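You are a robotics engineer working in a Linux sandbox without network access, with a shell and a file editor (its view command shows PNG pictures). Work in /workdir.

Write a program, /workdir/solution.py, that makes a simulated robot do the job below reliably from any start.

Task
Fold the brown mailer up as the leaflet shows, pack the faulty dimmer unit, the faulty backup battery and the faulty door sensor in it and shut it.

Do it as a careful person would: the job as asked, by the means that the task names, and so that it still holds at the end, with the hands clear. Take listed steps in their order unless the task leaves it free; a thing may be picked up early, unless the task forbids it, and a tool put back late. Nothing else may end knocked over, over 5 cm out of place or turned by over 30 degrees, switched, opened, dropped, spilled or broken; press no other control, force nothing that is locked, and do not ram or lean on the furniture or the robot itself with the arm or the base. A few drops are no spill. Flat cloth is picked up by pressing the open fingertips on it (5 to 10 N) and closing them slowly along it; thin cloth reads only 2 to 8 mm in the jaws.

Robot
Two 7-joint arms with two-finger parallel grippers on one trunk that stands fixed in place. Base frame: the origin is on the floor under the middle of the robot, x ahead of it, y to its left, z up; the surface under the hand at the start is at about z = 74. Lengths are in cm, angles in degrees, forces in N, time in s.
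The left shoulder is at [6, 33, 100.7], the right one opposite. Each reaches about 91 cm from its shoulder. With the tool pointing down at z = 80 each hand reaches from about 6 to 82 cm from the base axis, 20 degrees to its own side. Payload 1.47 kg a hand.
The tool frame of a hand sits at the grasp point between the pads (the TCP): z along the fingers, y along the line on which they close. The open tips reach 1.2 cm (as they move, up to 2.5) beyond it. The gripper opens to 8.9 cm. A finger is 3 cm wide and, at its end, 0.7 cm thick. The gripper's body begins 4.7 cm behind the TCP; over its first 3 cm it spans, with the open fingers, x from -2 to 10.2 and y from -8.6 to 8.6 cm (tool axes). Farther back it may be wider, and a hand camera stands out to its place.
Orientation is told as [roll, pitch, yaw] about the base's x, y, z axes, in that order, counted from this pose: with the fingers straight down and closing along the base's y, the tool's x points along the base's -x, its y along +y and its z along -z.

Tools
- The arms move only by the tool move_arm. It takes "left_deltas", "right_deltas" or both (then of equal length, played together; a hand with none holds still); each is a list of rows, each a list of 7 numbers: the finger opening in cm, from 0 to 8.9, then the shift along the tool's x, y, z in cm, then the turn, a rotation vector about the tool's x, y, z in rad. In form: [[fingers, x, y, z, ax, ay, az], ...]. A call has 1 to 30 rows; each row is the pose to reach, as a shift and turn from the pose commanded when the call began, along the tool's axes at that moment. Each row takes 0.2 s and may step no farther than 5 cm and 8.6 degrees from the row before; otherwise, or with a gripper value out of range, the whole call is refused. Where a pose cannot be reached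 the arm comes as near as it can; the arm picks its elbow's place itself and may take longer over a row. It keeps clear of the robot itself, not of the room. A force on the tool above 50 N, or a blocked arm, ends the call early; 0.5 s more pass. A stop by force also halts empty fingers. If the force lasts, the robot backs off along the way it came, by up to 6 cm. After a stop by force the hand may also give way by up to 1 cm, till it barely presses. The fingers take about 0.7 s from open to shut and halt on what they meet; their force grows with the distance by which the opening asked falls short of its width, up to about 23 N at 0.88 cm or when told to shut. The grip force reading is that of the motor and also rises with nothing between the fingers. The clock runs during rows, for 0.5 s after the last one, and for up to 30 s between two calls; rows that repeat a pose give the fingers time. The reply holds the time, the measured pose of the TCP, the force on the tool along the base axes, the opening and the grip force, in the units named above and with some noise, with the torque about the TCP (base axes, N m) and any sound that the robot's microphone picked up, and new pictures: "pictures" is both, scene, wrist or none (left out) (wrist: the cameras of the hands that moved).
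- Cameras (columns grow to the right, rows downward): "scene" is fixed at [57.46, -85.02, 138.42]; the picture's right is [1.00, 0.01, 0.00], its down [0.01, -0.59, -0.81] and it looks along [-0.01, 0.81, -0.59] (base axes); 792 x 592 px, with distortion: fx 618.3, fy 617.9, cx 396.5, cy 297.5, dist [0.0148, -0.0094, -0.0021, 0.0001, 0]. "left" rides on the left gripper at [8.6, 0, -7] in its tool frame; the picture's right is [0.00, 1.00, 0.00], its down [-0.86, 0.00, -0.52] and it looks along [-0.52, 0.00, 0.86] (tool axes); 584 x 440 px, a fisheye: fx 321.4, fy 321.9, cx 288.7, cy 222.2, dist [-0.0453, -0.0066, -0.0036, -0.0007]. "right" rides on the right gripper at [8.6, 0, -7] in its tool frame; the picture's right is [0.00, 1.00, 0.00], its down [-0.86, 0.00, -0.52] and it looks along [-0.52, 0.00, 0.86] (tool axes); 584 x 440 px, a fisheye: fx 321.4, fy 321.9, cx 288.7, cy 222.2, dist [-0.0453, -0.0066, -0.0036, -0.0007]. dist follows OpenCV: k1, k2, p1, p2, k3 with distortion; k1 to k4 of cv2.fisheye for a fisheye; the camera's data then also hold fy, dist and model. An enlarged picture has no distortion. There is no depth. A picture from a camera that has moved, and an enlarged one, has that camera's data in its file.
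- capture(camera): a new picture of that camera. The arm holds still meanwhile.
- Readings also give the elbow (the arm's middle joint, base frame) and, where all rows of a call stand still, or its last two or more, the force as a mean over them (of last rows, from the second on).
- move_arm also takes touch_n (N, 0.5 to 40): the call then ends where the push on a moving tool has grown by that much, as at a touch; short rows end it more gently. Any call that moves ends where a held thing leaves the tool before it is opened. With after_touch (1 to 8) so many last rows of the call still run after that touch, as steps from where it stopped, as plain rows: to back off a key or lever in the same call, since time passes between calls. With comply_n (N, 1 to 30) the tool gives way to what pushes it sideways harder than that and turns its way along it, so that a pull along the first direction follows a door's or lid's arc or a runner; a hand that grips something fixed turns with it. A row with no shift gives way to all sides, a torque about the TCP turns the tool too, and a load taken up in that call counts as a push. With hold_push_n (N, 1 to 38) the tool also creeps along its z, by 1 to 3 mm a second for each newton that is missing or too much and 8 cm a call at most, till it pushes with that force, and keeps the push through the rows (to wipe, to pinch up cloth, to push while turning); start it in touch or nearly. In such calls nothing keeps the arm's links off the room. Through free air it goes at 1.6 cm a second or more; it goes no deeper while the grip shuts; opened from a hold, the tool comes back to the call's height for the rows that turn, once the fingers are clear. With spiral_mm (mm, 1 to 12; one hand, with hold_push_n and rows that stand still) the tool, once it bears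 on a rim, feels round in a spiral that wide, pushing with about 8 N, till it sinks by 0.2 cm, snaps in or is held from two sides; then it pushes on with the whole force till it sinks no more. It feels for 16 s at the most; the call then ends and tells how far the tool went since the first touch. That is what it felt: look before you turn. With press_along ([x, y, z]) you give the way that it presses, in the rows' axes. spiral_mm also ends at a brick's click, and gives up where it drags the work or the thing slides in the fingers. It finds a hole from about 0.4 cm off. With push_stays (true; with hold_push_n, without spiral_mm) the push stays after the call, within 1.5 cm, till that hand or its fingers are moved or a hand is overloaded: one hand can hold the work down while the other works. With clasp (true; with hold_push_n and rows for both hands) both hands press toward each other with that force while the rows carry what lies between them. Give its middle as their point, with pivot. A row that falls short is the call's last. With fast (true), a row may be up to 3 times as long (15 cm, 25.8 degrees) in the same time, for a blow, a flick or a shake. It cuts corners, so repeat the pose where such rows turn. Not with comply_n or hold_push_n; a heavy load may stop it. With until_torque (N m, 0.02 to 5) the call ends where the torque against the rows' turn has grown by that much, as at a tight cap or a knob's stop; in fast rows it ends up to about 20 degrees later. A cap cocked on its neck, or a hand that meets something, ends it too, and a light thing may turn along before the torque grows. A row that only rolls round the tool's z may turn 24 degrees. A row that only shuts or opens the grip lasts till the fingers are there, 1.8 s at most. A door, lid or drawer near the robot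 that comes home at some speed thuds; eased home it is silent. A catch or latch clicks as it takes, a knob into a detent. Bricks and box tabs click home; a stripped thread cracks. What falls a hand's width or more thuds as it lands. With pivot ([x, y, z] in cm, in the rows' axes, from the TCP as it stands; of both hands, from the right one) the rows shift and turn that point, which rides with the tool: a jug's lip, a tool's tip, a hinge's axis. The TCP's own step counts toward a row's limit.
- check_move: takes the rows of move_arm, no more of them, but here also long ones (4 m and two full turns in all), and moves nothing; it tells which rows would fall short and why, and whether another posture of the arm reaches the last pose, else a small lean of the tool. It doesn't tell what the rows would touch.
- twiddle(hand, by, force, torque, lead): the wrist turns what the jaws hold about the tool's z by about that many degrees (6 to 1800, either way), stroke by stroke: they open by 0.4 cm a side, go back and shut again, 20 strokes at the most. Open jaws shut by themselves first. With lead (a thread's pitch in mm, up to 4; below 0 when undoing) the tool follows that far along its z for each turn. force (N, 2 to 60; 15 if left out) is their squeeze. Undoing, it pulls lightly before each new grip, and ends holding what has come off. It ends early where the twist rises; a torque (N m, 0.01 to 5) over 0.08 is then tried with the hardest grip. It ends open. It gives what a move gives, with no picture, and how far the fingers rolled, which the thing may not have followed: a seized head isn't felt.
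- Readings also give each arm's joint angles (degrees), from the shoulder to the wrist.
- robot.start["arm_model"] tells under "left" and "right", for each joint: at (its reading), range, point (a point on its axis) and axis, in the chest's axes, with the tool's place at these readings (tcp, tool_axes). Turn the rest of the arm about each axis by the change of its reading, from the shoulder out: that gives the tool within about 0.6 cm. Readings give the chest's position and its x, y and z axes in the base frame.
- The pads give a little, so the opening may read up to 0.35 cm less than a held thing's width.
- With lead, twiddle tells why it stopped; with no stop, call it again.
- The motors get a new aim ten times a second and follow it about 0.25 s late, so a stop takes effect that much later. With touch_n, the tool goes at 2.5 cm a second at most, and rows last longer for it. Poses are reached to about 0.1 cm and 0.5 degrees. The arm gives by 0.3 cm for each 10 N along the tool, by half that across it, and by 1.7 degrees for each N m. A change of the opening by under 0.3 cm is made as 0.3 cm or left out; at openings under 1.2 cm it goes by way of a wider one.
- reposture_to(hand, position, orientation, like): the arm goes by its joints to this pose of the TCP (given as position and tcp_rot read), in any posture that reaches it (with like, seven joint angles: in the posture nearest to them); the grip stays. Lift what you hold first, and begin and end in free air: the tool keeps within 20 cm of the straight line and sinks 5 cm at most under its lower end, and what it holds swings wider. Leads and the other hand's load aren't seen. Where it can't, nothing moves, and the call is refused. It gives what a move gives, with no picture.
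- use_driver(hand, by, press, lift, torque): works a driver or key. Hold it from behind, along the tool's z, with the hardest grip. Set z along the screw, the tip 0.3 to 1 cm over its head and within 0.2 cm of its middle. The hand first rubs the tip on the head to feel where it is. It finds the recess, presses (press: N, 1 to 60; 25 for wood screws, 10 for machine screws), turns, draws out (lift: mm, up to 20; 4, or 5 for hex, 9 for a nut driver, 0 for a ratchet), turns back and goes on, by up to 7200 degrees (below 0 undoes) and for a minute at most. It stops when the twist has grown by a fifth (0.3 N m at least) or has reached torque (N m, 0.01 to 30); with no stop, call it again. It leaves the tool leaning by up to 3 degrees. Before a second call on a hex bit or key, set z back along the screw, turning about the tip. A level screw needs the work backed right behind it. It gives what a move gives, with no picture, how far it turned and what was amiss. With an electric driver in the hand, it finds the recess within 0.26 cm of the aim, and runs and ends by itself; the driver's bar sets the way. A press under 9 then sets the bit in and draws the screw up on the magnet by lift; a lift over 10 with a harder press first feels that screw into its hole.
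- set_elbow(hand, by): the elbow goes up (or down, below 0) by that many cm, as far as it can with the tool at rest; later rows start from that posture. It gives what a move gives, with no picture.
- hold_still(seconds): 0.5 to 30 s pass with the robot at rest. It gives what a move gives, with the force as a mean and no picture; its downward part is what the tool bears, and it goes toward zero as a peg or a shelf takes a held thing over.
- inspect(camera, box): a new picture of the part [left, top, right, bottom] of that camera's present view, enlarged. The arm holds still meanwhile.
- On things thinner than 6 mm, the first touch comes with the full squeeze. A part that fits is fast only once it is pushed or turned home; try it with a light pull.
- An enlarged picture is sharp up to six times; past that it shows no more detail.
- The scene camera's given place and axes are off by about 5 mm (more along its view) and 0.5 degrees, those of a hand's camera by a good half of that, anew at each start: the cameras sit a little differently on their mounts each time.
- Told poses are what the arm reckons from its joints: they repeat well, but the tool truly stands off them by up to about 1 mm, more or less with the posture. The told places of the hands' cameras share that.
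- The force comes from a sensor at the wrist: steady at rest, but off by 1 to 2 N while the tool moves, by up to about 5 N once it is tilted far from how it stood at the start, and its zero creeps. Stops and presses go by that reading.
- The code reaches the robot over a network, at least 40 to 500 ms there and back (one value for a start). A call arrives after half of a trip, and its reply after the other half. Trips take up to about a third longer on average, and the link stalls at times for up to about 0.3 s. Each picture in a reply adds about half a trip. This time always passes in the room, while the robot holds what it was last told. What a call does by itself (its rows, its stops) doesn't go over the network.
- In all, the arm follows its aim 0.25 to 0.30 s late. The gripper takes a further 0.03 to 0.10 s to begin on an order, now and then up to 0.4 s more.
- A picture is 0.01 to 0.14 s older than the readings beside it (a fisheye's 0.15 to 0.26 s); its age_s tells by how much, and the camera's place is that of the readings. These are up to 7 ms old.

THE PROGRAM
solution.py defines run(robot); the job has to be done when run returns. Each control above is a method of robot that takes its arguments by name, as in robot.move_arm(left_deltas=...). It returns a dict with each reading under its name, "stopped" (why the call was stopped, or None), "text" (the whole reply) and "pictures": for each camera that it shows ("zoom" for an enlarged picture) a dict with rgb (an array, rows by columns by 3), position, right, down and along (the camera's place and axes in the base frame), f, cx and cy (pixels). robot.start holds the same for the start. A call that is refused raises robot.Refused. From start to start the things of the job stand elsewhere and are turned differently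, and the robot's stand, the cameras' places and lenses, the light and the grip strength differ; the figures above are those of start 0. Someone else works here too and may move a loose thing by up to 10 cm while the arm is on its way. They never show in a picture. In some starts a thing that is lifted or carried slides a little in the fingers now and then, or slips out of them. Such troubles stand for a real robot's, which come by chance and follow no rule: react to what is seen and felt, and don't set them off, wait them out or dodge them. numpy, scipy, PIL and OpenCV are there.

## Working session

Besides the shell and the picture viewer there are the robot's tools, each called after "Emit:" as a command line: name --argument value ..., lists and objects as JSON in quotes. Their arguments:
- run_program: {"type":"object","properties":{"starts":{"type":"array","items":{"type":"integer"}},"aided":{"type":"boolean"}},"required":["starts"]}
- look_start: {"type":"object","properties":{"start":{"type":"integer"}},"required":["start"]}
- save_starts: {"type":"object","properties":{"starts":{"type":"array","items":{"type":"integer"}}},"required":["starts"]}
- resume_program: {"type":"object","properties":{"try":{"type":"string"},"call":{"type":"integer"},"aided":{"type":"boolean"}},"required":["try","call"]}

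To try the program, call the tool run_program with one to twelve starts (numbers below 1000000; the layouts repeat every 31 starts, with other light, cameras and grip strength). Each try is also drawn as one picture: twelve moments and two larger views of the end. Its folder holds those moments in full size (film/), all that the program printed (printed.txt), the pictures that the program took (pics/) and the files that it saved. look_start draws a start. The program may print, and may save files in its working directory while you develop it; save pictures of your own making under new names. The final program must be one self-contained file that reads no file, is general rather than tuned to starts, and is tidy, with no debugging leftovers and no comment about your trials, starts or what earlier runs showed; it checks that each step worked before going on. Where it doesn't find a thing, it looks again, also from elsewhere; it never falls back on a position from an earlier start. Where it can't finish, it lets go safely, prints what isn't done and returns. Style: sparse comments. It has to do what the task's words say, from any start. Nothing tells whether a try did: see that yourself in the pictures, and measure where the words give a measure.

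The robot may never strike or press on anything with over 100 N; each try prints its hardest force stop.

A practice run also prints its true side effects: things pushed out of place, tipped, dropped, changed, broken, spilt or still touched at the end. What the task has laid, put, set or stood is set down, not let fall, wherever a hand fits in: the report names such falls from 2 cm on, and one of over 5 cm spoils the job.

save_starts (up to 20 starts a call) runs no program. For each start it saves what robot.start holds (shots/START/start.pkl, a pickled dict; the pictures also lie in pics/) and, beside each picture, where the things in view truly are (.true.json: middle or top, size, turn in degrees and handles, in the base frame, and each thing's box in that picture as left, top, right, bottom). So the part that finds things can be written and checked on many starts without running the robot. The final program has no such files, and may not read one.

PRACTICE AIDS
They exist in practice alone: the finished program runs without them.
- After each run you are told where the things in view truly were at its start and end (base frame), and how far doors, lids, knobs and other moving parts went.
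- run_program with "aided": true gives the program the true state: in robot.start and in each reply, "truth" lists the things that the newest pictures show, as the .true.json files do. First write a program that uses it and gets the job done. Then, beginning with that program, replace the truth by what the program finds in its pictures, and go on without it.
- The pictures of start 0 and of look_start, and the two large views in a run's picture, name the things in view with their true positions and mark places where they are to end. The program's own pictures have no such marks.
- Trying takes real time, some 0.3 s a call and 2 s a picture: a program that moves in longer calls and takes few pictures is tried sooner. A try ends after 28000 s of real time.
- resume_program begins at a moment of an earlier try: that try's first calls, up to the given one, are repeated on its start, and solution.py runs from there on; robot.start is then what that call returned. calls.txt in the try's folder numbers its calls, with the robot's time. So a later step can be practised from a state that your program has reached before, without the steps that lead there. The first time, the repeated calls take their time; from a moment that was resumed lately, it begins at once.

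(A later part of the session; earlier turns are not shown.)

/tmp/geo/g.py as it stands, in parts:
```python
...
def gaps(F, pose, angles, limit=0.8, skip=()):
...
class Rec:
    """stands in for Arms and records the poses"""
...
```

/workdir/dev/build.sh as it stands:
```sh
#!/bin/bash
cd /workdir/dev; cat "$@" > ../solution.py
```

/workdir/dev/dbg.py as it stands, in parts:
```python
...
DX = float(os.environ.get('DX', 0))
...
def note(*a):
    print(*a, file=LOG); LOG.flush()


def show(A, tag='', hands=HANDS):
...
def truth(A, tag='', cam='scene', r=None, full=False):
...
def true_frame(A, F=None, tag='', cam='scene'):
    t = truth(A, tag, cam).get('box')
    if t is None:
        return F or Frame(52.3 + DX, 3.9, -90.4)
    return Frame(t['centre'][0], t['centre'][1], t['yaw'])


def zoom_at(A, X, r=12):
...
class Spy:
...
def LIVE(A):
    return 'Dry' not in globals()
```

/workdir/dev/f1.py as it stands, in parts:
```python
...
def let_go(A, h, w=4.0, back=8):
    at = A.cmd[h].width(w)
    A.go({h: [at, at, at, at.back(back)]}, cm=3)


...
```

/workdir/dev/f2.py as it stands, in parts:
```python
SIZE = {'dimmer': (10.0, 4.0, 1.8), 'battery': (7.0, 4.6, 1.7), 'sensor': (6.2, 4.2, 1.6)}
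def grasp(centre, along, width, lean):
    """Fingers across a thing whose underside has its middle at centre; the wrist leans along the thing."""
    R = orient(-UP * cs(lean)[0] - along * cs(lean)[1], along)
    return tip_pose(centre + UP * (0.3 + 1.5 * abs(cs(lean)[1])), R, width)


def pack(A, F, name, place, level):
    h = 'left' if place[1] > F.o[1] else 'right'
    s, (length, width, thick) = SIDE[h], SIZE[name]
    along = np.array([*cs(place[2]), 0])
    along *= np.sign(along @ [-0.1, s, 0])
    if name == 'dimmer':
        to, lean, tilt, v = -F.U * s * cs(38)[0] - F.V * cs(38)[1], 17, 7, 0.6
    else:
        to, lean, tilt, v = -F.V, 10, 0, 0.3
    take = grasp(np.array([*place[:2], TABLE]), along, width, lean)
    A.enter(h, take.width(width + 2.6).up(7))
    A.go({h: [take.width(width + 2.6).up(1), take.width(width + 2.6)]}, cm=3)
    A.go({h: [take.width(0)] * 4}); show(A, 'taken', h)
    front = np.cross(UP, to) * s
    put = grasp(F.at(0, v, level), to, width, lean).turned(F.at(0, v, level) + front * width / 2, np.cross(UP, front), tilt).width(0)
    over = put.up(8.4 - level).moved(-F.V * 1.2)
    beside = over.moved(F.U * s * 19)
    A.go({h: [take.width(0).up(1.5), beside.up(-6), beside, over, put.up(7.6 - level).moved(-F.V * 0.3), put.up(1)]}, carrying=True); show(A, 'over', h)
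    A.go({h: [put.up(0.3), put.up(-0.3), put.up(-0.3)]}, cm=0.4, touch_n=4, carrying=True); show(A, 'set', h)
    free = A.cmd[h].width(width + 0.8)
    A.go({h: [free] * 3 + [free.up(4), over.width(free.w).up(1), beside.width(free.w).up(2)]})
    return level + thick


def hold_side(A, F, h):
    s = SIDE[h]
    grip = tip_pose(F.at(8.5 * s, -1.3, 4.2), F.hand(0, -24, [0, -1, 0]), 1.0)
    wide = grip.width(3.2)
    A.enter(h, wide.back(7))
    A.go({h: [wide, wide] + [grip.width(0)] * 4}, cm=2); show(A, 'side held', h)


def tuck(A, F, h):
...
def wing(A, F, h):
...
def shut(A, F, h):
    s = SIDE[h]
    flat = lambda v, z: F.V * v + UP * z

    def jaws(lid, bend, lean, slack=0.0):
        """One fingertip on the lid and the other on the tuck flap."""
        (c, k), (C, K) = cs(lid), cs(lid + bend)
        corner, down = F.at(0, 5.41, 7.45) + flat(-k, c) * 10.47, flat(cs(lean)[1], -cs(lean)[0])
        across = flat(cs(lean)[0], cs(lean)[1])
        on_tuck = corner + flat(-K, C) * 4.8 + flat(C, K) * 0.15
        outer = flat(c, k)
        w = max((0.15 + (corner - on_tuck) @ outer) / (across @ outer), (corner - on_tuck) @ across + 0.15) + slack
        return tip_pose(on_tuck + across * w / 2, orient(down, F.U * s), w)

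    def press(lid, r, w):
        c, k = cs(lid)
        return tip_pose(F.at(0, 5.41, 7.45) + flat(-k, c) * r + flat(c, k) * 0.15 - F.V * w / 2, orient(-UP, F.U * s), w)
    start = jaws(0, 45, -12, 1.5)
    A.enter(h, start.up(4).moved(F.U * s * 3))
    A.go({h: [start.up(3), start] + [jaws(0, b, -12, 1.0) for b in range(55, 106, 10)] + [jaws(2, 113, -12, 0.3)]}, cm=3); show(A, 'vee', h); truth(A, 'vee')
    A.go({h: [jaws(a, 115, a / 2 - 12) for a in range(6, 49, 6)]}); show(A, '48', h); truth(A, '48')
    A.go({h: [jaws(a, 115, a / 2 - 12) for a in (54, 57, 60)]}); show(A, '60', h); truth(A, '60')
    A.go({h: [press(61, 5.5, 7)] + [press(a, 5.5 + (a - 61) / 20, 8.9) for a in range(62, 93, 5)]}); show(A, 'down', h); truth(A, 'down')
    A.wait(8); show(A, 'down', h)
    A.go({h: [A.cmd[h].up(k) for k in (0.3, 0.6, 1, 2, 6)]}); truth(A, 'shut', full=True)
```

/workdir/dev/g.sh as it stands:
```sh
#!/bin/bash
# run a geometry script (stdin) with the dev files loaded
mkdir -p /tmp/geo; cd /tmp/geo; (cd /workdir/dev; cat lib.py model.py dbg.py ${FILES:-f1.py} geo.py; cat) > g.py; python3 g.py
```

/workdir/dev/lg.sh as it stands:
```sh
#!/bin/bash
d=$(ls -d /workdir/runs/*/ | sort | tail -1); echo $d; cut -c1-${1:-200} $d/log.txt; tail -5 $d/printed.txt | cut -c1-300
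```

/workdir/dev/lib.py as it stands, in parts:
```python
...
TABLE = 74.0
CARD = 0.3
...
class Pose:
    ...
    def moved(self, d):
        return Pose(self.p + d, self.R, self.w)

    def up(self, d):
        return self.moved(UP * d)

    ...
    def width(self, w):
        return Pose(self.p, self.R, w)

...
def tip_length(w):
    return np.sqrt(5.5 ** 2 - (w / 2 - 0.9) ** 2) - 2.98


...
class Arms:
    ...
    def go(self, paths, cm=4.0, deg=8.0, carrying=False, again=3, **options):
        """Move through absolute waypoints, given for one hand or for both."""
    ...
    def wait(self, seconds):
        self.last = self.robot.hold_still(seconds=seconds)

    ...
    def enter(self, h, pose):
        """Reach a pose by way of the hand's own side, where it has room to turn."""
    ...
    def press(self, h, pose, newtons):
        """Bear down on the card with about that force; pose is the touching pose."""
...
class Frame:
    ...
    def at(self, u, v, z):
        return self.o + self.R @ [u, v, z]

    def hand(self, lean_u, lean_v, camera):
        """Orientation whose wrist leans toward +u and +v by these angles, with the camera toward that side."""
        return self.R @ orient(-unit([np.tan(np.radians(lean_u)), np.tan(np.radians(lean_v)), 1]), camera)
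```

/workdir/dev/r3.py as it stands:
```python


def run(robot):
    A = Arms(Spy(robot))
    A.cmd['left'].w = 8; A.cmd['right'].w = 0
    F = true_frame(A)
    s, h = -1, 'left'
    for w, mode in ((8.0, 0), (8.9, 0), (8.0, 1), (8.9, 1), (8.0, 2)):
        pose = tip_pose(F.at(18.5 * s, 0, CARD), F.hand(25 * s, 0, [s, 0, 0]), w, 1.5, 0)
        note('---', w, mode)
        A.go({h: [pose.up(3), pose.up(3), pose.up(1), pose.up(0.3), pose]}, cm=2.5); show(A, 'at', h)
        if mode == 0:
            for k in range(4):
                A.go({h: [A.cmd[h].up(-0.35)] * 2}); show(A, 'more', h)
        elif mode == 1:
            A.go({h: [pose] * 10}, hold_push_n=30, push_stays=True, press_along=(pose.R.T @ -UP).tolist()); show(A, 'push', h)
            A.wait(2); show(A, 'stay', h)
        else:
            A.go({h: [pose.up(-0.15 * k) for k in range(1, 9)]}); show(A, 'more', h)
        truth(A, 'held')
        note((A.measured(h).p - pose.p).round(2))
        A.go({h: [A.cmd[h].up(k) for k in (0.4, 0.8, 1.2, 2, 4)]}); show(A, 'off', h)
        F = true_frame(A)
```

View /workdir/runs/035_start261/film.png

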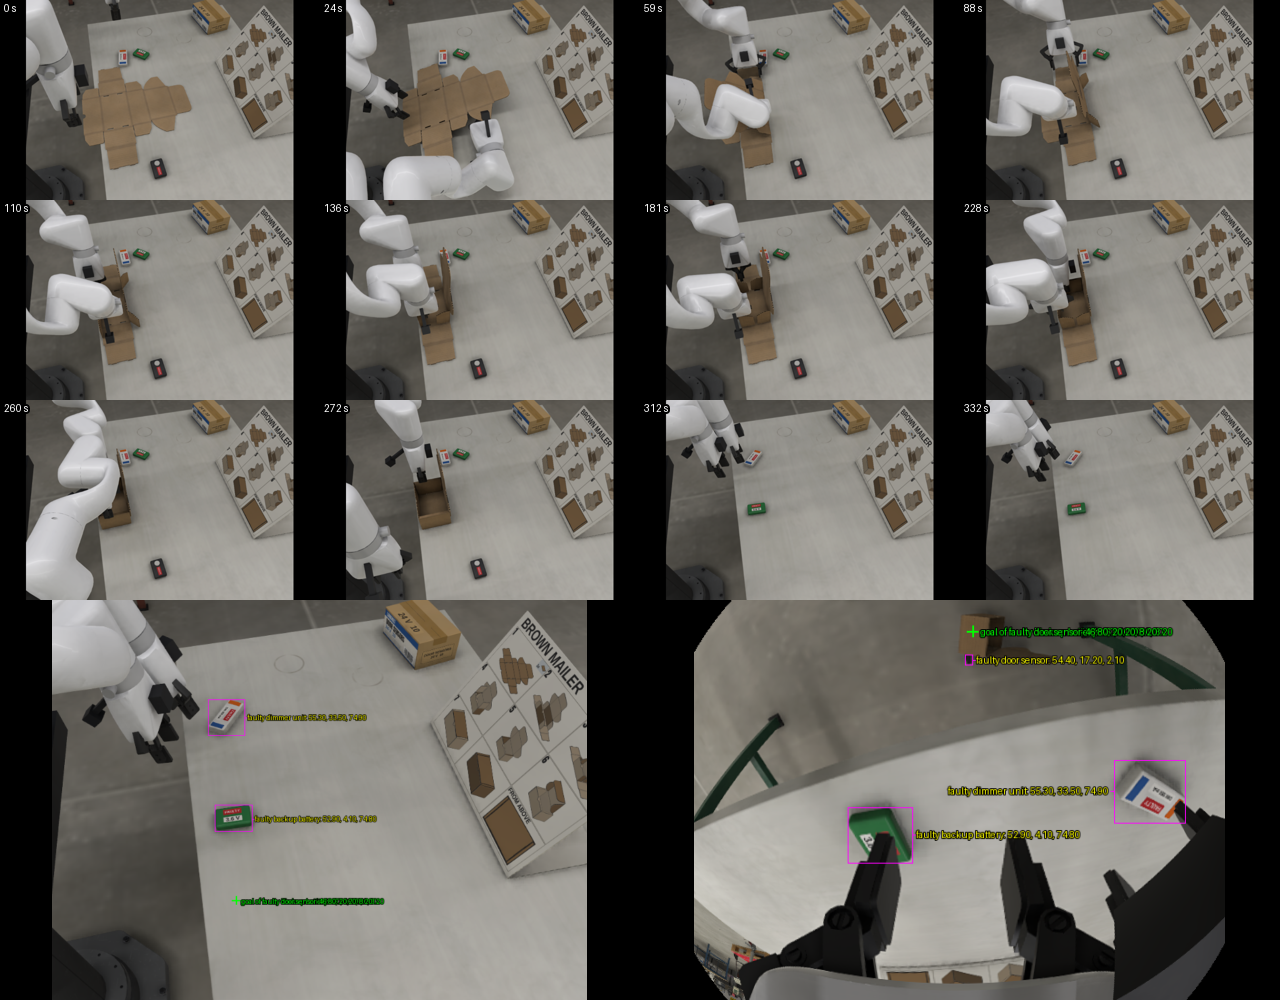

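```bash
cd /workdir
python3 - <<'EOF'
p='dev/f2.py'; s=open(p).read()
s=s.replace("""    A.go({h: [take.width(0).up(1.5), beside.up(-6), beside, over, put.up(7.6 - level).moved(-F.V * 0.3), put.up(1)]}, carrying=True); show(A, 'over', h)
""","""    A.go({h: [take.width(0).up(2.5), beside.up(-5.5).moved(F.U * s * 9), beside.up(-5.5), beside]}, carrying=True); truth(A, 'beside')
    A.go({h: [over]}, carrying=True); truth(A, 'over')
    A.go({h: [put.up(7.6 - level).moved(-F.V * 0.3), put.up(1)]}, carrying=True); show(A, 'in', h); truth(A, 'in')
""")
s=s.replace("""    A.go({h: [free] * 3 + [free.up(4), over.width(free.w).up(1), beside.width(free.w).up(2)]})
""","""    A.go({h: [free] * 3}); truth(A, 'free')
    A.go({h: [free.up(4), over.width(free.w).up(1), beside.width(free.w).up(2), beside.width(free.w).up(2).moved(F.U * s * 9)]})
""")
open(p,'w').write(s)
EOF
cat > dev/r2.py <<'EOF'


def items(A):
    t = truth(A, 'items')
    out = {}
    for k, v in t.items():
        for name in SIZE:
            if name in k and isinstance(v, dict):
                out[name] = (v['centre'][0], v['centre'][1], v['yaw'], v['centre'][2])
    note(out)
    return out


def run(robot):
    A = Arms(Spy(robot))
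    A.cmd['left'].w = A.cmd['right'].w = 4
    F = true_frame(A)
    level = CARD
    A.enter('right', Pose([40, -29, 98], F.hand(0, 0, [1, 0, 0]), 4)); truth(A, 'R away')
    places = dict(battery=(68.5 + DX, 33.3, 136), sensor=(63.1 + DX, -23.9, -87), dimmer=(60.6 + DX, 32.6, -89))
    take = grasp(np.array([60.6 + DX, 32.6, TABLE]), np.array([0, -1., 0]), 4.0, 0)
    A.enter('left', take.width(6).up(7)); truth(A, 'L away')
    A.go({'left': [take.width(6)] + [take.width(0)] * 4 + [take.width(0).up(1)]}); show(A, 'dimmer', 'left')
    put = take.moved([-7, 12, 0]).width(0)
    A.go({'left': [put.up(1), put, put] + [put.width(6)] * 3 + [put.width(6).up(7)]})
    places['dimmer'] = (53.6 + DX, 44.6, -90)
    for name in ('battery', 'sensor', 'dimmer'):
        level = pack(A, F, name, places[name], level)
        F = true_frame(A, F)
        items(A)
        assert abs(F.o[0] - 51.7) < 3 or not LIVE(A)
    zoom_at(A, F.at(0, 0, 6), 12)
    note('PACKED', A.robot.n)
    hold_side(A, F, 'left'); truth(A, 'held')
    tuck(A, F, 'right')
    wing(A, F, 'right')
    hold_side(A, F, 'right')
    let_go(A, 'left', 3.2)
    wing(A, F, 'left')
    let_go(A, 'right', 3.2)
    A.enter('right', Pose([50, -29, 98], F.hand(0, 0, [1, 0, 0]), 4))
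    F = true_frame(A, F)
    zoom_at(A, F.at(0, 0, 11), 15)
    note('WINGS', A.robot.n)
    shut(A, F, 'left')
    A.enter('left', Pose([50, 29, 98], F.hand(0, 0, [-1, 0, 0]), 4))
    A.wait(5)
    zoom_at(A, F.at(0, 0, 6), 12)
    truth(A, 'end', full=True)
EOF
dev/build.sh lib.py dbg.py f1.py f2.py r2.py; cat dev/chk.py
```

```text
from scipy.spatial import cKDTree


def _box(x0, x1, y0, y1, z0, z1, s=0.8):
    g = [np.linspace(a, b, max(2, int(abs(b - a) / s) + 2)) for a, b in ((x0, x1), (y0, y1), (z0, z1))]
    P = np.stack(np.meshgrid(*g, indexing='ij'), -1).reshape(-1, 3)
    on = np.zeros(len(P), bool)
    for k in range(3):
        on |= (P[:, k] == g[k][0]) | (P[:, k] == g[k][-1])
    return P[on]


_CLOUD = {}


def cloud(w):
    w = round(w * 2) / 2
    if w not in _CLOUD:
        t, e = tip_length(w), 5.1 + 3.65 * w / 8.9
        parts = {}
        parts['pad'] = np.vstack([_box(-1.6, 1.6, s * w / 2, s * (w / 2 + 0.68), t - 4.1, t, 0.5) for s in (-1, 1)])
        parts['rib'] = np.vstack([_box(-0.8, 0.8, s * w / 2, s * (w / 2 + 1.3), t - 5, t - 0.9, 0.5) for s in (-1, 1)])
        parts['link'] = np.vstack([_box(-1.5, 1.5, s * w / 2, s * e, t - 8.5, t - 5.9) for s in (-1, 1)])
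        parts['body'] = np.vstack([_box(-2.6, 2.6, -5.1, 5.1, -4.7, -8), _box(-3.75, 3.75, -5.1, 5.1, -8, -15.3)])
        parts['black'] = _box(-5.7, -3.2, -2, 2, -8.3, -11.9)
        parts['cam'] = np.vstack([_box(7.7, 11, -1.8, 1.8, -6.6, -10), _box(3, 9, -1, 1, -10, -12)])
        a = np.linspace(0, 2 * np.pi, 24)
        parts['wrist'] = np.array([[4.8 * np.cos(k), 4.8 * np.sin(k), z] for k in a for z in np.arange(-30, -15, 1.2)])
        _CLOUD[w] = np.vstack(list(parts.values())), np.concatenate([[k] * len(v) for k, v in parts.items()])
    return _CLOUD[w]


def clearance(a, b):
    (Pa, na), (Pb, nb) = cloud(a.w), cloud(b.w)
    d, i = cKDTree(Pb @ b.R.T + b.p).query(Pa @ a.R.T + a.p)
    k = d.argmin()
    return d[k], na[k], nb[i[k]]


class Kin:
    def __init__(self, m):
        self.at, self.lim = np.radians(m['at']), np.radians(m['range'])
        self.pt, self.ax = np.array(m['point']) + [0, 0, 100.7], np.array(m['axis'])
        self.tcp, self.axes = np.array(m['tcp']) + [0, 0, 100.7], np.array(m['tool_axes']).T
        self.q = self.at.copy()

    def fk(self, q):
        R, t, P, Ax = np.eye(3), np.zeros(3), [], []
        for p, a, d in zip(self.pt, self.ax, q - self.at):
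            P.append(R @ p + t); Ax.append(R @ a)
            Q = Rot.from_rotvec(a * d).as_matrix()
            t = t + R @ (p - Q @ p); R = R @ Q
        return R @ self.tcp + t, R @ self.axes, np.array(P), np.array(Ax)

    def track(self, to):
        q = self.q
        mid, half = self.lim.mean(1), (self.lim[:, 1] - self.lim[:, 0]) / 2
        for it in range(40):
            p, R, P, Ax = self.fk(q)
            e = np.r_[to.p - p, 20 * Rot.from_matrix(to.R @ R.T).as_rotvec()]
            if np.linalg.norm(e) < 0.03 and it > 2:
                break
            J = np.vstack([np.cross(Ax, p - P).T, 20 * Ax.T])
            x = (q - mid) / half
            W = np.diag(np.where(np.abs(x) > 0.985, 0.02, 1.0))
            Ji = W @ J.T @ np.linalg.inv(J @ W @ J.T + 1.0 * np.eye(6))
            g = -0.1 * x ** 7 * (it < 8)
            g[1] += 0.0
            dq = Ji @ e + (np.eye(7) - Ji @ J) @ g
            q = np.clip(q + dq * min(1, 0.2 / (np.abs(dq).max() + 1e-9)), *self.lim.T)
        self.q = q
        return np.linalg.norm(e), P


class Dry:
        pass

    def __init__(self, start):
        self.start, self.n = start, 0
        self.at = {h: Pose(start[h + '_position'], rpy(*start[h + '_tcp_rot']), 8.9) for h in HANDS}
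        self.t = 0
        self.kin = {h: Kin(start['arm_model'][h]) for h in HANDS}

    def reply(self):
        r = dict(self.start, stopped=None, text='', time_s=round(self.t, 1))
        for h in HANDS:
            q = self.at[h]
            r[h + '_joint angles'] = np.degrees(self.kin[h].q).tolist()
            r.update({h + '_position': list(q.p.round(2).tolist()), h + '_tcp_rot': list(to_rpy(q.R)), h + '_width': q.w, h + '_force': [0, 0, 20.0 * float((cloud(q.w)[0] @ q.R.T + q.p)[:, 2].min() < TABLE + 0.25)]})
        return r

    def move_arm(self, **kw):
        self.n += 1
        base = dict(self.at)
        n = len(kw.get('left_deltas') or kw.get('right_deltas'))
        self.t += 0.2 * n + 0.8
        worst, floor, miss = (99,), (99,), (0,)
        for i in range(n):
            for h in HANDS:
                if kw.get(h + '_deltas'):
                    r, c = kw[h + '_deltas'][i], base[h]
                    q = self.at[h] = Pose(c.p + c.R @ r[1:4], c.R @ Rot.from_rotvec(r[4:]).as_matrix(), r[0])
                    e, J = self.kin[h].track(q)
                    miss = max(miss, (round(float(e), 1), h, i, np.degrees(self.kin[h].q).round().tolist()))
                    floor = min(floor, (round(float(J[2:6, 2].min()) - TABLE - 5.5, 1), h, 'arm', i))
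                    P, names = cloud(q.w)
                    X = P @ q.R.T + q.p
                    m = ((X[:, 0] > EDGE) | (X[:, 0] < 17)) & (names != 'pad') & (names != 'rib')
                    if m.any():
                        k = X[m, 2].argmin()
                        floor = min(floor, (round(float(X[m, 2][k]) - TABLE, 1), h, str(names[m][k]), i))
            c = clearance(self.at['left'], self.at['right'])
            worst = min(worst, (round(float(c[0]), 1), str(c[1]), str(c[2]), i))
        if worst[0] < 3:
            note('   !! hands', self.n, worst)
        if miss[0] > 0.3:
            note('   !! reach', self.n, miss)
        if floor[0] < 0.3:
            note('   !! table', self.n, floor)
        return self.reply()

    def reposture_to(self, hand, position, orientation, like=None):
        self.n += 1
        self.t += 4
        q = self.at[hand] = Pose(position, rpy(*orientation), self.at[hand].w)
        K = self.kin[hand]
        K.q = np.radians(like).astype(float)
        for _ in range(3):
            e, J = K.track(q)
        if e > 0.3:
            note('   !! reposture', self.n, e)
        return self.reply()

    def __getattr__(self, k):
        return lambda **kw: self.reply()


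EDGE = 45.7 + DX
if __name__ == '__main__':
    import pickle, sys
    run(Dry(pickle.load(open('/workdir/shots/%s/start.pkl' % (sys.argv[1] if len(sys.argv) > 1 else 261), 'rb'))))
```

Emit:
resume_program --try "035_start261" --call 143 --aided true

```text
start 261: the program crashed; ended at 337 s after 45 calls; force stops 0; side effects: returns box on the floor; picture: runs/036_start261/film.png
truly, at the start (base frame, cm): brown mailer middle [52.3, 3.9, 74.1], turned -90.0 degrees; faulty dimmer unit middle [59.7, 32.6, 74.9], turned -98.0 degrees; brown mailer inside top [52.7, 3.9, 74.3], turned -90.0 degrees; faulty backup battery middle [68.5, 33.3, 74.8], turned 136.0 degrees; faulty door sensor middle [63.1, -23.9, 74.8], turned -87.0 degrees; brown mailer left inner wall middle [52.4, 24.3, 74.1], turned to 0.0 degrees (shut 90.0, open 0.0); brown mailer left wall top middle [52.4, 20.4, 74.1], turned to 0.0 degrees (shut 90.0, open 0.0); brown mailer right front ear middle [43.3, -6.9, 74.1], turned to -0.0 degrees (shut 90.0, open 0.0); brown mailer right inner wall middle [52.2, -16.5, 74.1], turned to 0.0 degrees (shut 90.0, open 0.0); brown mailer right wall top middle [52.2, -12.6, 74.1], turned to 0.0 degrees (shut 90.0, open 0.0); brown mailer left outer wall middle [52.4, 16.4, 74.1], turned to -0.0 degrees (shut 90.0, open 0.0); brown mailer left back ear middle [61.3, 14.7, 74.1], turned to 0.0 degrees (shut 90.0, open 0.0); brown mailer right outer wall middle [52.2, -8.6, 74.1], turned to -0.0 degrees (shut 90.0, open 0.0); brown mailer left lid wing middle [70.3, 14.2, 74.1], turned to 0.0 degrees (shut 90.0, open 0.0); brown mailer left front ear middle [43.5, 14.8, 74.1], turned to -0.0 degrees (shut 90.0, open 0.0); brown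 mailer front wall middle [43.3, 3.9, 74.1], turned to -0.0 degrees (shut 90.0, open 0.0)
truly, at the end (base frame, cm): brown mailer middle [31.6, -12.1, 5.6], turned -78.0 degrees; faulty dimmer unit middle [57.6, 51.1, 74.9], turned -103.0 degrees; brown mailer inside top [31.8, -12.1, 5.1], turned -78.0 degrees; faulty backup battery middle [50.5, 7.7, 74.8], turned 0.0 degrees; faulty door sensor middle [49.6, -12.7, 74.8], turned 15.0 degrees
truly, parts that move: brown mailer left inner wall turns from 90 (shut) to 0 (open) degrees: 0 at the start, 0 to 119.6 on the way, 70.1 at the end; brown mailer left wall top turns from 90 (shut) to 0 (open) degrees: 0 at the start, -1.2 to 70.5 on the way, 35.6 at the end; brown mailer right front ear turns from 90 (shut) to 0 (open) degrees: -0 at the start, -0 to 153.3 on the way, 87.7 at the end; brown mailer right inner wall turns from 90 (shut) to 0 (open) degrees: 0 at the start, -0.2 to 119.5 on the way, 62.8 at the end; brown mailer right wall top turns from 90 (shut) to 0 (open) degrees: 0 at the start, -0.2 to 63.6 on the way, 30.5 at the end; brown mailer left outer wall turns from 90 (shut) to 0 (open) degrees: -0 at the start, -0.3 to 90.4 on the way, 51.1 at the end; brown mailer left back ear turns from 90 (shut) to 0 (open) degrees: 0 at the start, -75.2 to 155.1 on the way, 87.5 at the end; brown mailer right outer wall turns from 90 (shut) to 0 (open) degrees: -0 at the start, -0.2 to 90.3 on the way, 40.2 at the end
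Traceback (most recent call last):
  File "solution.py", line 550, in run
    assert abs(F.o[0] - 51.7) < 3 or not LIVE(A)
           ^^^^^^^^^^^^^^^^^^^^^^^^^^^^^^^^^^^^^
AssertionError
```

```bash
cd /workdir; dev/lg.sh 130
```

```text
/workdir/runs/036_start261/
   T  box [50.2, 7.7, 77.6] -90 tilt 22 (Bw?) Fw=54 LBe=89 LFe=88 Liw=92 Low=87 Lwt=45 RBe=86 RFe=88 Riw=70 Row=46 Rwt=34
   T R away box [49.3, -12.8, 74.1] -75 (Bw?) LBe=88 LFe=81 Liw=71 LlidW=2 Low=51 Lwt=36 Riw=55 Rwt=26
   T L away box [49.3, -12.8, 74.1] -75 Bw=82 Fw=52 Row=35
[10] dimmer t=283.7 | L w0.00
[16] taken t=297.3 | L w4.61
   T beside box [49.3, -12.8, 74.1] -75 (Bw?) 
   T over box [49.3, -12.8, 74.1] -75 
[21] in t=305.6 | L w4.61
   T in box [49.3, -12.8, 74.1] -75 
[23] set t=307.6 | L w4.61 STOP  row 5 (le
   T free box [49.3, -12.8, 74.1] -75 
   T  box [49.3, -12.8, 74.1] -75 
   T items box [49.3, -12.8, 74.1] -75 
{'dimmer': (57.6, 51.1, -103.0, 74.9), 'battery': (50.5, 7.7, 0.0, 74.8), 'sensor': (63.1, -23.9, -87.0, 74.8)}
[33] taken t=322.9 | R w4.21
   T beside box [42.3, -22.9, 79.5] -106 tilt 86 Bw=86 Riw=63 RlidW=1 Row=40 Rwt=30
   T over box [38.1, -9.4, 78.5] -110 tilt 77 Liw=70
     # 38 move_arm heard: thud, thud
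[38] in t=330.6 | R w4.21
   T in box [31.6, -12.1, 5.6] -78 tilt 90 (Bw?) 
[40] set t=332.3 | R w4.21
   T free box [31.6, -12.1, 5.6] -78 tilt 90 (Bw?) 
   T  box [31.6, -12.1, 5.6] -78 tilt 90 (Bw?) 
   T items box [31.6, -12.1, 5.6] -78 tilt 90 (Bw?) 
{'dimmer': (57.6, 51.1, -103.0, 74.9), 'battery': (50.5, 7.7, 0.0, 74.8), 'sensor': (49.6, -12.7, 15.0, 74.8)}
  File "solution.py", line 550, in run
    assert abs(F.o[0] - 51.7) < 3 or not LIVE(A)
           ^^^^^^^^^^^^^^^^^^^^^^^^^^^^^^^^^^^^^
AssertionError
```

```bash
cd /workdir
sed -i "s/^    level = CARD$/    level = CARD\n    assert SEEN.get('Row', 0) > 85 or not LIVE(A)/" dev/r2.py; sed -i "s/    places = dict(battery=(68.5 + DX, 33.3, 136), sensor=(63.1 + DX, -23.9, -87), dimmer=(60.6 + DX, 32.6, -89))/    places = items(A)/; s/np.array(\[60.6 + DX, 32.6, TABLE\]), np.array(\[0, -1., 0\])/np.array([*places['dimmer'][:2], TABLE]), np.array([*cs(places['dimmer'][2]), 0])/; s/    places\['dimmer'\] = (53.6 + DX, 44.6, -90)/    places['dimmer'] = (*put.p[:2], places['dimmer'][2])/" dev/r2.py; dev/build.sh lib.py dbg.py f1.py f2.py r2.py; tail -3 runs/023*/calls.txt; tail -3 runs/023*/log.txt
```

```text
143 268.9 s capture
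144 269.0 s inspect
145 269.1 s capture
   T inward box [51.3, 5.9, 74.1] -92 Bw=89 Riw=100 Row=90 Rwt=81
   T right off box [51.3, 5.8, 74.1] -92 (Bw?) Riw=99
   T end box [51.3, 5.8, 74.1] -92 (Bw?) LFe=90 Liw=100 Low=90 Lwt=80 RBe=90 RFe=90 Riw=99 Row=90 Rwt=81
```

Emit:
resume_program --try "023_start261" --call 145 --aided true

```text
start 261: the program crashed; ended at 314 s after 29 calls; force stops 0; side effects: returns box on the floor; picture: runs/037_start261/film.png
truly, at the start (base frame, cm): brown mailer middle [52.3, 3.9, 74.1], turned -90.0 degrees; faulty dimmer unit middle [59.7, 32.6, 74.9], turned -98.0 degrees; brown mailer inside top [52.7, 3.9, 74.3], turned -90.0 degrees; faulty backup battery middle [68.5, 33.3, 74.8], turned 136.0 degrees; faulty door sensor middle [63.1, -23.9, 74.8], turned -87.0 degrees; brown mailer left inner wall middle [52.4, 24.3, 74.1], turned to 0.0 degrees (shut 90.0, open 0.0); brown mailer left wall top middle [52.4, 20.4, 74.1], turned to 0.0 degrees (shut 90.0, open 0.0); brown mailer right front ear middle [43.3, -6.9, 74.1], turned to -0.0 degrees (shut 90.0, open 0.0); brown mailer right inner wall middle [52.2, -16.5, 74.1], turned to 0.0 degrees (shut 90.0, open 0.0); brown mailer right wall top middle [52.2, -12.6, 74.1], turned to 0.0 degrees (shut 90.0, open 0.0); brown mailer left outer wall middle [52.4, 16.4, 74.1], turned to -0.0 degrees (shut 90.0, open 0.0); brown mailer left back ear middle [61.3, 14.7, 74.1], turned to 0.0 degrees (shut 90.0, open 0.0); brown mailer right outer wall middle [52.2, -8.6, 74.1], turned to -0.0 degrees (shut 90.0, open 0.0); brown mailer left lid wing middle [70.3, 14.2, 74.1], turned to 0.0 degrees (shut 90.0, open 0.0); brown mailer left front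 ear middle [43.5, 14.8, 74.1], turned to -0.0 degrees (shut 90.0, open 0.0); brown mailer front wall middle [43.3, 3.9, 74.1], turned to -0.0 degrees (shut 90.0, open 0.0)
truly, at the end (base frame, cm): brown mailer middle [56.0, 4.4, 5.5], turned -115.0 degrees; faulty dimmer unit middle [53.7, 44.7, 74.9], turned -89.0 degrees; faulty backup battery middle [68.4, 33.3, 74.8], turned 136.0 degrees; faulty door sensor middle [63.1, -23.9, 74.8], turned -87.0 degrees
truly, parts that move: brown mailer left inner wall turns from 90 (shut) to 0 (open) degrees: 0 at the start, 0 to 110 on the way, 99.6 at the end; brown mailer left wall top turns from 90 (shut) to 0 (open) degrees: 0 at the start, -0.8 to 92.8 on the way, 79.8 at the end; brown mailer right front ear turns from 90 (shut) to 0 (open) degrees: -0 at the start, -1.2 to 158.1 on the way, 89.5 at the end; brown mailer right inner wall turns from 90 (shut) to 0 (open) degrees: 0 at the start, 0 to 107.6 on the way, 98.3 at the end; brown mailer right wall top turns from 90 (shut) to 0 (open) degrees: 0 at the start, 0 to 98.2 on the way, 81 at the end; brown mailer left outer wall turns from 90 (shut) to 0 (open) degrees: -0 at the start, -0.2 to 90.3 on the way, 89.7 at the end; brown mailer left back ear turns from 90 (shut) to 0 (open) degrees: 0 at the start, -73.8 to 151.7 on the way, 89.5 at the end; brown mailer right outer wall turns from 90 (shut) to 0 (open) degrees: -0 at the start, -0.1 to 90.3 on the way, 89.7 at the end
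Traceback (most recent call last):
  File "solution.py", line 551, in run
    assert abs(F.o[0] - 51.7) < 3 or not LIVE(A)
           ^^^^^^^^^^^^^^^^^^^^^^^^^^^^^^^^^^^^^
AssertionError
```

```bash
cd /workdir; dev/lg.sh 130
```

```text
/workdir/runs/037_start261/
   T  box [51.4, 5.8, 74.1] -92 (Bw?) LFe=90 Liw=100 Low=90 Lwt=80 RBe=90 RFe=90 Riw=98 Row=90 Rwt=81
   T R away box [51.4, 5.8, 74.1] -92 Bw=89 Fw=89 LBe=90
   T items box [51.4, 5.8, 74.1] -92 
{'dimmer': (60.6, 32.6, -89.0, 74.9), 'battery': (68.5, 33.3, 136.0, 74.8), 'sensor': (63.1, -23.9, -87.0, 74.8)}
   T L away box [51.4, 5.8, 74.1] -92 
[11] dimmer t=286.9 | L w4.00
[17] taken t=300.5 | L w4.61
     # 18 move_arm stopped in row 5 (left hand): the held thing left the tool; the commanded pose is now the measured one
   T beside box [51.4, 5.8, 74.1] -92 
     # 20 move_arm heard: thud
   T over box [56.0, 4.4, 5.5] -115 tilt 90 (Bw?) 
[22] in t=307.1 | L w0.00
   T in box [56.0, 4.4, 5.5] -115 tilt 90 (Bw?) 
[24] set t=308.8 | L w0.00
   T free box [56.0, 4.4, 5.5] -115 tilt 90 (Bw?) 
   T  box [56.0, 4.4, 5.5] -115 tilt 90 (Bw?) 
   T items box [56.0, 4.4, 5.5] -115 tilt 90 (Bw?) 
{'dimmer': (53.7, 44.7, -89.0, 74.9), 'battery': (68.4, 33.3, 136.0, 74.8), 'sensor': (63.1, -23.9, -87.0, 74.8)}
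  File "solution.py", line 551, in run
    assert abs(F.o[0] - 51.7) < 3 or not LIVE(A)
           ^^^^^^^^^^^^^^^^^^^^^^^^^^^^^^^^^^^^^
AssertionError
```

```bash
cd /workdir; python3 - <<'EOF'
p='dev/f2.py'; s=open(p).read()
s=s.replace("""beside.up(-5.5), beside]}, carrying=True); truth(A, 'beside')
""","""beside.up(-5.5), beside]}, carrying=True); truth(A, 'beside')
    if A.last['stopped']:
        A.go({h: A.cmd[h].width(6).up(6)})
        return pack(A, F, name, items(A)[name], level)
""")
open(p,'w').write(s)
EOF
dev/build.sh lib.py dbg.py f1.py f2.py r2.py
```

```text
(no output)
```

Emit:
resume_program --try "023_start261" --call 145 --aided true

```text
start 261: the program ran to its end; ended at 501 s after 129 calls; force stops 0; side effects: none; picture: runs/038_start261/film.png
truly, at the start (base frame, cm): brown mailer middle [52.3, 3.9, 74.1], turned -90.0 degrees; faulty dimmer unit middle [59.7, 32.6, 74.9], turned -98.0 degrees; brown mailer inside top [52.7, 3.9, 74.3], turned -90.0 degrees; faulty backup battery middle [68.5, 33.3, 74.8], turned 136.0 degrees; faulty door sensor middle [63.1, -23.9, 74.8], turned -87.0 degrees; brown mailer left inner wall middle [52.4, 24.3, 74.1], turned to 0.0 degrees (shut 90.0, open 0.0); brown mailer left wall top middle [52.4, 20.4, 74.1], turned to 0.0 degrees (shut 90.0, open 0.0); brown mailer right front ear middle [43.3, -6.9, 74.1], turned to -0.0 degrees (shut 90.0, open 0.0); brown mailer right inner wall middle [52.2, -16.5, 74.1], turned to 0.0 degrees (shut 90.0, open 0.0); brown mailer right wall top middle [52.2, -12.6, 74.1], turned to 0.0 degrees (shut 90.0, open 0.0); brown mailer left outer wall middle [52.4, 16.4, 74.1], turned to -0.0 degrees (shut 90.0, open 0.0); brown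 mailer left back ear middle [61.3, 14.7, 74.1], turned to 0.0 degrees (shut 90.0, open 0.0); brown mailer right outer wall middle [52.2, -8.6, 74.1], turned to -0.0 degrees (shut 90.0, open 0.0); brown mailer left lid wing middle [70.3, 14.2, 74.1], turned to 0.0 degrees (shut 90.0, open 0.0); brown mailer left front ear middle [43.5, 14.8, 74.1], turned to -0.0 degrees (shut 90.0, open 0.0); brown mailer front wall middle [43.3, 3.9, 74.1], turned to -0.0 degrees (shut 90.0, open 0.0)
truly, at the end (base frame, cm): brown mailer middle [49.4, 5.9, 74.1], turned -92.0 degrees; faulty dimmer unit middle [50.1, 5.5, 78.5], turned -124.0 degrees; brown mailer inside top [49.8, 5.9, 74.3], turned -92.0 degrees; faulty backup battery middle [49.9, 5.7, 75.1], turned -2.0 degrees; brown mailer left wall top middle [49.7, 14.4, 81.5], turned to 80.2 degrees (shut 90.0, open 0.0); brown mailer left lid wing middle [49.2, 13.4, 82.3], turned to 95.1 degrees (shut 90.0, open 0.0); brown mailer left outer wall middle [49.7, 14.8, 77.8], turned to 89.7 degrees (shut 90.0, open 0.0); brown mailer left inner wall middle [49.7, 14.0, 78.0], turned to 99.1 degrees (shut 90.0, open 0.0); brown mailer left front ear middle [46.7, 14.5, 77.6], turned to 89.5 degrees (shut 90.0, open 0.0); brown mailer tuck flap middle [43.1, 6.1, 86.5], turned to 55.7 degrees (shut 90.0, open 0.0); brown mailer lid middle [50.4, 5.9, 84.5], turned to 52.8 degrees (shut 90.0, open 0.0); brown mailer front wall middle [44.1, 6.1, 77.8], turned to 90.5 degrees (shut 90.0, open 0.0); brown mailer back wall middle [54.7, 5.7, 77.8], turned to 91.0 degrees (shut 90.0, open 0.0); brown mailer right wall top middle [49.1, -2.6, 81.5], turned to 82.2 degrees (shut 90.0, open 0.0); brown mailer right lid wing middle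 [48.7, -1.6, 82.3], turned to 93.3 degrees (shut 90.0, open 0.0); brown mailer right outer wall middle [49.1, -2.9, 77.8], turned to 89.7 degrees (shut 90.0, open 0.0)
truly, parts that move: brown mailer left inner wall turns from 90 (shut) to 0 (open) degrees: 0 at the start, 0 to 100.2 on the way, 99.1 at the end; brown mailer left wall top turns from 90 (shut) to 0 (open) degrees: 0 at the start, 0 to 80.2 on the way, 80.2 at the end; brown mailer right front ear turns from 90 (shut) to 0 (open) degrees: -0 at the start, -0 to 89.6 on the way, 89.5 at the end; brown mailer right inner wall turns from 90 (shut) to 0 (open) degrees: 0 at the start, 0 to 98.4 on the way, 97.2 at the end; brown mailer right wall top turns from 90 (shut) to 0 (open) degrees: 0 at the start, 0 to 82.2 on the way, 82.2 at the end; brown mailer left outer wall turns from 90 (shut) to 0 (open) degrees: -0 at the start, -0 to 90.1 on the way, 89.7 at the end; brown mailer left back ear turns from 90 (shut) to 0 (open) degrees: 0 at the start, 0 to 89.6 on the way, 89.5 at the end; brown mailer right outer wall turns from 90 (shut) to 0 (open) degrees: -0 at the start, -0 to 90 on the way, 89.7 at the end
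```

```bash
cd /workdir; dev/lg.sh 130
```

```text
/workdir/runs/038_start261/
   T  box [51.4, 5.8, 74.1] -92 (Bw?) LBe=90 LFe=90 Liw=100 Low=90 Lwt=80 RFe=90 Riw=98 Row=90 Rwt=81
   T R away box [51.4, 5.8, 74.1] -92 Bw=89 Fw=89
   T items box [51.4, 5.8, 74.1] -92 
{'dimmer': (60.6, 32.6, -89.0, 74.9), 'battery': (68.5, 33.3, 136.0, 74.8), 'sensor': (63.1, -23.9, -87.0, 74.8)}
   T L away box [51.4, 5.8, 74.1] -92 
[11] dimmer t=287.1 | L w4.00
[17] taken t=298.9 | L w4.61
   T beside box [51.4, 5.8, 74.1] -92 
   T over box [51.4, 5.8, 74.1] -92 
[22] in t=307.6 | L w4.61
   T in box [51.4, 5.8, 74.1] -92 
[24] set t=309.4 | L w4.61 STOP  row 5 (le
   T free box [51.4, 5.8, 74.1] -92 
   T  box [51.4, 5.8, 74.1] -92 
   T items box [51.4, 5.8, 74.1] -92 
{'dimmer': (53.5, 44.5, -89.0, 74.9), 'battery': (51.9, 5.6, -2.0, 75.1), 'sensor': (63.1, -23.9, -87.0, 74.8)}
[34] taken t=326.1 | R w4.21
   T beside box [51.4, 5.8, 74.1] -92 
   T over box [51.4, 5.8, 74.1] -92 
[39] in t=334.2 | R w4.21
   T in box [51.4, 5.8, 74.1] -92 
[41] set t=335.9 | R w4.21 STOP  row 5 (ri
   T free box [51.4, 5.8, 74.1] -92 
   T  box [51.4, 5.8, 74.1] -92 (Bw?) 
   T items box [51.4, 5.8, 74.1] -92 (Bw?) 
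{'dimmer': (53.5, 44.5, -89.0, 74.9), 'battery': (51.9, 5.6, -2.0, 75.1), 'sensor': (51.6, 5.8, -2.0, 76.8)}
[51] taken t=349.9 | L w4.00
   T beside box [51.4, 5.8, 74.1] -92 
   T over box [51.4, 5.8, 74.1] -92 
[56] in t=355.9 | L w4.00
   T in box [51.4, 5.8, 74.1] -92 
[58] set t=357.6 | L w4.00 STOP  row 5 (le
   T free box [51.4, 5.8, 74.1] -92 
   T  box [51.4, 5.8, 74.1] -92 (Bw?) 
   T items box [51.4, 5.8, 74.1] -92 (Bw?) 
{'dimmer': (51.9, 5.7, -130.0, 78.5), 'battery': (51.9, 5.6, -2.0, 75.1), 'sensor': (51.6, 5.8, -2.0, 76.8)}
PACKED 64
[68] side held t=373.5 | L w0.96
   T held box [51.5, 5.8, 74.2] -92 
[73] tuck held t=385.4 | R w0.32
   T tuck held box [51.5, 5.8, 74.2] -92 lid=1
[75] tuck t=389.0 | L w0.96 | R w0.32
   T tuck box [51.6, 5.8, 74.2] -92 (Bw?) tuck=111
   T tuck rest box [51.5, 5.8, 74.2] -92 tuck=56
   T wing 90 box [51.4, 5.8, 74.2] -93 (Bw?) RBe=90 RlidW=89
[85] wing t=411.7 | L F-1,3,0 w0.96 | R w1.68
   T wing box [51.5, 5.8, 74.2] -92 (Bw?) RlidW=160 lid=-0
   T wing rest box [51.5, 5.8, 74.2] -92 Bw=90 RlidW=94
[92] side held t=427.2 | R w0.96
   T wing 90 box [51.5, 5.7, 74.2] -92 (Bw?) LlidW=90 Rwt=82
[100] wing t=447.3 | L w1.51 | R w0.96
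   T wing box [51.5, 5.8, 74.2] -92 (Bw?) LlidW=163
   T wing rest box [51.5, 5.8, 74.2] -92 LlidW=95
   T  box [51.5, 5.8, 74.1] -92 
WINGS 109
[113] vee t=473.9 | L F-1,-1,3 w5.08
   T vee box [51.5, 5.8, 74.1] -92 Riw=97 lid=4 tuck=109
[115] 48 t=476.2 | L e0.3 0d F-1,1,5 w5.89
   T 48 box [51.5, 5.8, 74.1] -92 lid=42 tuck=113
[117] 60 t=477.6 | L F-2,0,5 w6.32
   T 60 box [51.6, 5.8, 74.1] -92 lid=54
[119] down t=480.3 | L e0.5 1d F2,2,8 w8.87
   T down box [49.6, 5.9, 74.1] -92 (Bw?) lid=85 tuck=56
[121] down t=489.0 | L e0.5 1d F3,2,7 w8.87
   T shut box [49.4, 5.9, 74.1] -92 (Bw?) Fw=90 LFe=90 Liw=99 LlidW=95 Lwt=80 RFe=90 Riw=97 RlidW=93 Rwt=82 lid=53 tuck=56
   T end box [49.4, 5.9, 74.1] -92 Bw=91 Fw=90 LFe=90 Liw=99 LlidW=95 Low=90 Lwt=80 RlidW=93 Rwt=82 lid=53 tuck=56
```

```bash
cd /workdir; python3 - <<'EOF'
p='dev/f2.py'; s=open(p).read()
s=s.replace("on_tuck = corner + flat(-K, C) * 4.8 + flat(C, K) * 0.15","on_tuck = corner + flat(-K, C) * min(4.8, corner[2] - TABLE - 8.1) + flat(C, K) * 0.15")
s=s.replace("""for a in (54, 57, 60)]}); show(A, '60', h); truth(A, '60')
    A.go({h: [press(61, 5.5, 7)] + [press(a, 5.5 + (a - 61) / 20, 8.9) for a in range(62, 93, 5)]}); show(A, 'down', h); truth(A, 'down')
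""","""for a in (52, 56, 60, 64, 68, 70)]}); show(A, '70', h); truth(A, '70')
    A.go({h: [press(70, 6, 7), press(70, 6, 8.9), press(70, 6, 8.9)]}); show(A, 'open', h); truth(A, 'open')
    A.go({h: [press(a, 6 + (a - 70) / 20, 8.9) for a in range(74, 95, 4)]}); show(A, 'down', h); truth(A, 'down')
""")
open(p,'w').write(s)
p='dev/r2.py'; s=open(p).read()
a=s.index("    places = items(A)"); b=s.index("    hold_side(A, F, 'left')")
open('dev/r3.py','w').write(s[:a]+s[b:])
EOF
dev/build.sh lib.py dbg.py f1.py f2.py r3.py
FILES="f1.py f2.py" dev/g.sh <<'EOF'
F=Frame(52,0,-90)
A=Rec(); shut(A,F,'left')
base={'front':90,'back':90,'left outer':90,'right outer':90,'left top':80,'right top':80,'left inner':99,'right inner':99,'left front ear':90,'right front ear':90,'left back ear':90,'right back ear':90,'left wing':95,'right wing':95}
for i,(h,q) in enumerate(A.log):
    if i>=15:
        X=(q.p+q.R[:,2]*tip_length(q.w)-F.o)@F.R
        a=(q.R[:,1]@F.R)*q.w/2
        print(i,round(q.w,1),(X-a).round(1)[1:],(X+a).round(1)[1:], [g for g in gaps(F,q,dict(base,lid=0,tuck=0)) if g[2] in('front','left top')])
EOF
```

```text
15 5.3 [-3.2 11.8] [ 2.  12.3] []
16 5.4 [-3.6 10.9] [ 1.8 11.7] []
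17 5.6 [-3.9  9.9] [ 1.6 11.1] []
18 5.8 [-4.1  9.3] [ 1.6 10.7] []
19 6.0 [-4.2  8.6] [ 1.6 10.2] []
20 5.9 [-4.2  8.1] [1.4 9.9] [(0.7, 'tipA', 'front')]
21 5.3 [-4.2  8.1] [0.7 9.9] [(0.6, 'tipA', 'front')]
22 4.6 [-4.3  8.1] [-0.   9.8] [(0.5, 'tipA', 'front')]
23 4.2 [-4.3  8.1] [-0.4  9.7] [(0.5, 'tipA', 'front')]
24 7.0 [-7.2  9.6] [-0.2  9.6] []
25 8.9 [-9.1  9.6] [-0.2  9.6] []
26 8.9 [-9.1  9.6] [-0.2  9.6] []
27 8.9 [-9.4  9.3] [-0.5  9.3] []
28 8.9 [-9.7  8.9] [-0.8  8.9] []
29 8.9 [-10.    8.5] [-1.1  8.5] []
30 8.9 [-10.3   8.1] [-1.4  8.1] []
31 8.9 [-10.5   7.6] [-1.6  7.6] []
32 8.9 [-10.7   7.1] [-1.8  7.1] []
33 8.9 [-10.7   7.4] [-1.8  7.4] []
34 8.9 [-10.7   7.7] [-1.8  7.7] []
35 8.9 [-10.7   8.1] [-1.8  8.1] []
36 8.9 [-10.7   9.1] [-1.8  9.1] []
37 8.9 [-10.7  13.1] [-1.8 13.1] []
```

Emit:
resume_program --try "023_start261" --call 145 --aided true

```text
start 261: the program ran to its end; ended at 408 s after 72 calls; force stops 0; side effects: none; picture: runs/039_start261/film.png
truly, at the start (base frame, cm): brown mailer middle [52.3, 3.9, 74.1], turned -90.0 degrees; faulty dimmer unit middle [59.7, 32.6, 74.9], turned -98.0 degrees; brown mailer inside top [52.7, 3.9, 74.3], turned -90.0 degrees; faulty backup battery middle [68.5, 33.3, 74.8], turned 136.0 degrees; faulty door sensor middle [63.1, -23.9, 74.8], turned -87.0 degrees; brown mailer left inner wall middle [52.4, 24.3, 74.1], turned to 0.0 degrees (shut 90.0, open 0.0); brown mailer left wall top middle [52.4, 20.4, 74.1], turned to 0.0 degrees (shut 90.0, open 0.0); brown mailer right front ear middle [43.3, -6.9, 74.1], turned to -0.0 degrees (shut 90.0, open 0.0); brown mailer right inner wall middle [52.2, -16.5, 74.1], turned to 0.0 degrees (shut 90.0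, open 0.0); brown mailer right wall top middle [52.2, -12.6, 74.1], turned to 0.0 degrees (shut 90.0, open 0.0); brown mailer left outer wall middle [52.4, 16.4, 74.1], turned to -0.0 degrees (shut 90.0, open 0.0); brown mailer left back ear middle [61.3, 14.7, 74.1], turned to 0.0 degrees (shut 90.0, open 0.0); brown mailer right outer wall middle [52.2, -8.6, 74.1], turned to -0.0 degrees (shut 90.0, open 0.0); brown mailer left lid wing middle [70.3, 14.2, 74.1], turned to 0.0 degrees (shut 90.0, open 0.0); brown mailer left front ear middle [43.5, 14.8, 74.1], turned to -0.0 degrees (shut 90.0, open 0.0); brown mailer front wall middle [43.3, 3.9, 74.1], turned to -0.0 degrees (shut 90.0, open 0.0)
truly, at the end (base frame, cm): brown mailer middle [48.7, 6.2, 74.1], turned -92.0 degrees; faulty dimmer unit middle [60.6, 32.6, 74.9], turned -89.0 degrees; faulty backup battery middle [68.5, 33.3, 74.8], turned 136.0 degrees; faulty door sensor middle [63.1, -23.9, 74.8], turned -87.0 degrees; brown mailer left wall top middle [49.1, 14.7, 81.5], turned to 80.2 degrees (shut 90.0, open 0.0); brown mailer left lid wing middle [48.5, 13.7, 82.3], turned to 92.8 degrees (shut 90.0, open 0.0); brown mailer left outer wall middle [49.1, 15.0, 77.8], turned to 89.7 degrees (shut 90.0, open 0.0); brown mailer left inner wall middle [49.1, 14.3, 78.0], turned to 99.2 degrees (shut 90.0, open 0.0); brown mailer left front ear middle [46.1, 14.8, 77.6], turned to 89.5 degrees (shut 90.0, open 0.0); brown mailer tuck flap middle [42.5, 6.4, 86.4], turned to 57.2 degrees (shut 90.0, open 0.0); brown mailer lid middle [49.8, 6.1, 84.5], turned to 52.9 degrees (shut 90.0, open 0.0); brown mailer back wall middle [54.1, 5.9, 77.8], turned to 91.0 degrees (shut 90.0, open 0.0);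 brown mailer front wall middle [43.4, 6.4, 77.8], turned to 90.8 degrees (shut 90.0, open 0.0); brown mailer right wall top middle [48.4, -2.3, 81.5], turned to 82.1 degrees (shut 90.0, open 0.0); brown mailer right lid wing middle [47.9, -1.4, 82.3], turned to 93.1 degrees (shut 90.0, open 0.0); brown mailer right outer wall middle [48.4, -2.7, 77.8], turned to 89.7 degrees (shut 90.0, open 0.0)
truly, parts that move: brown mailer left inner wall turns from 90 (shut) to 0 (open) degrees: 0 at the start, 0 to 100.3 on the way, 99.2 at the end; brown mailer left wall top turns from 90 (shut) to 0 (open) degrees: 0 at the start, 0 to 80.2 on the way, 80.2 at the end; brown mailer right front ear turns from 90 (shut) to 0 (open) degrees: -0 at the start, -0 to 89.8 on the way, 89.5 at the end; brown mailer right inner wall turns from 90 (shut) to 0 (open) degrees: 0 at the start, 0 to 98.4 on the way, 97.3 at the end; brown mailer right wall top turns from 90 (shut) to 0 (open) degrees: 0 at the start, 0 to 82.1 on the way, 82.1 at the end; brown mailer left outer wall turns from 90 (shut) to 0 (open) degrees: -0 at the start, -0 to 90.3 on the way, 89.7 at the end; brown mailer left back ear turns from 90 (shut) to 0 (open) degrees: 0 at the start, 0 to 89.5 on the way, 89.5 at the end; brown mailer right outer wall turns from 90 (shut) to 0 (open) degrees: -0 at the start, -0 to 90.3 on the way, 89.7 at the end
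```

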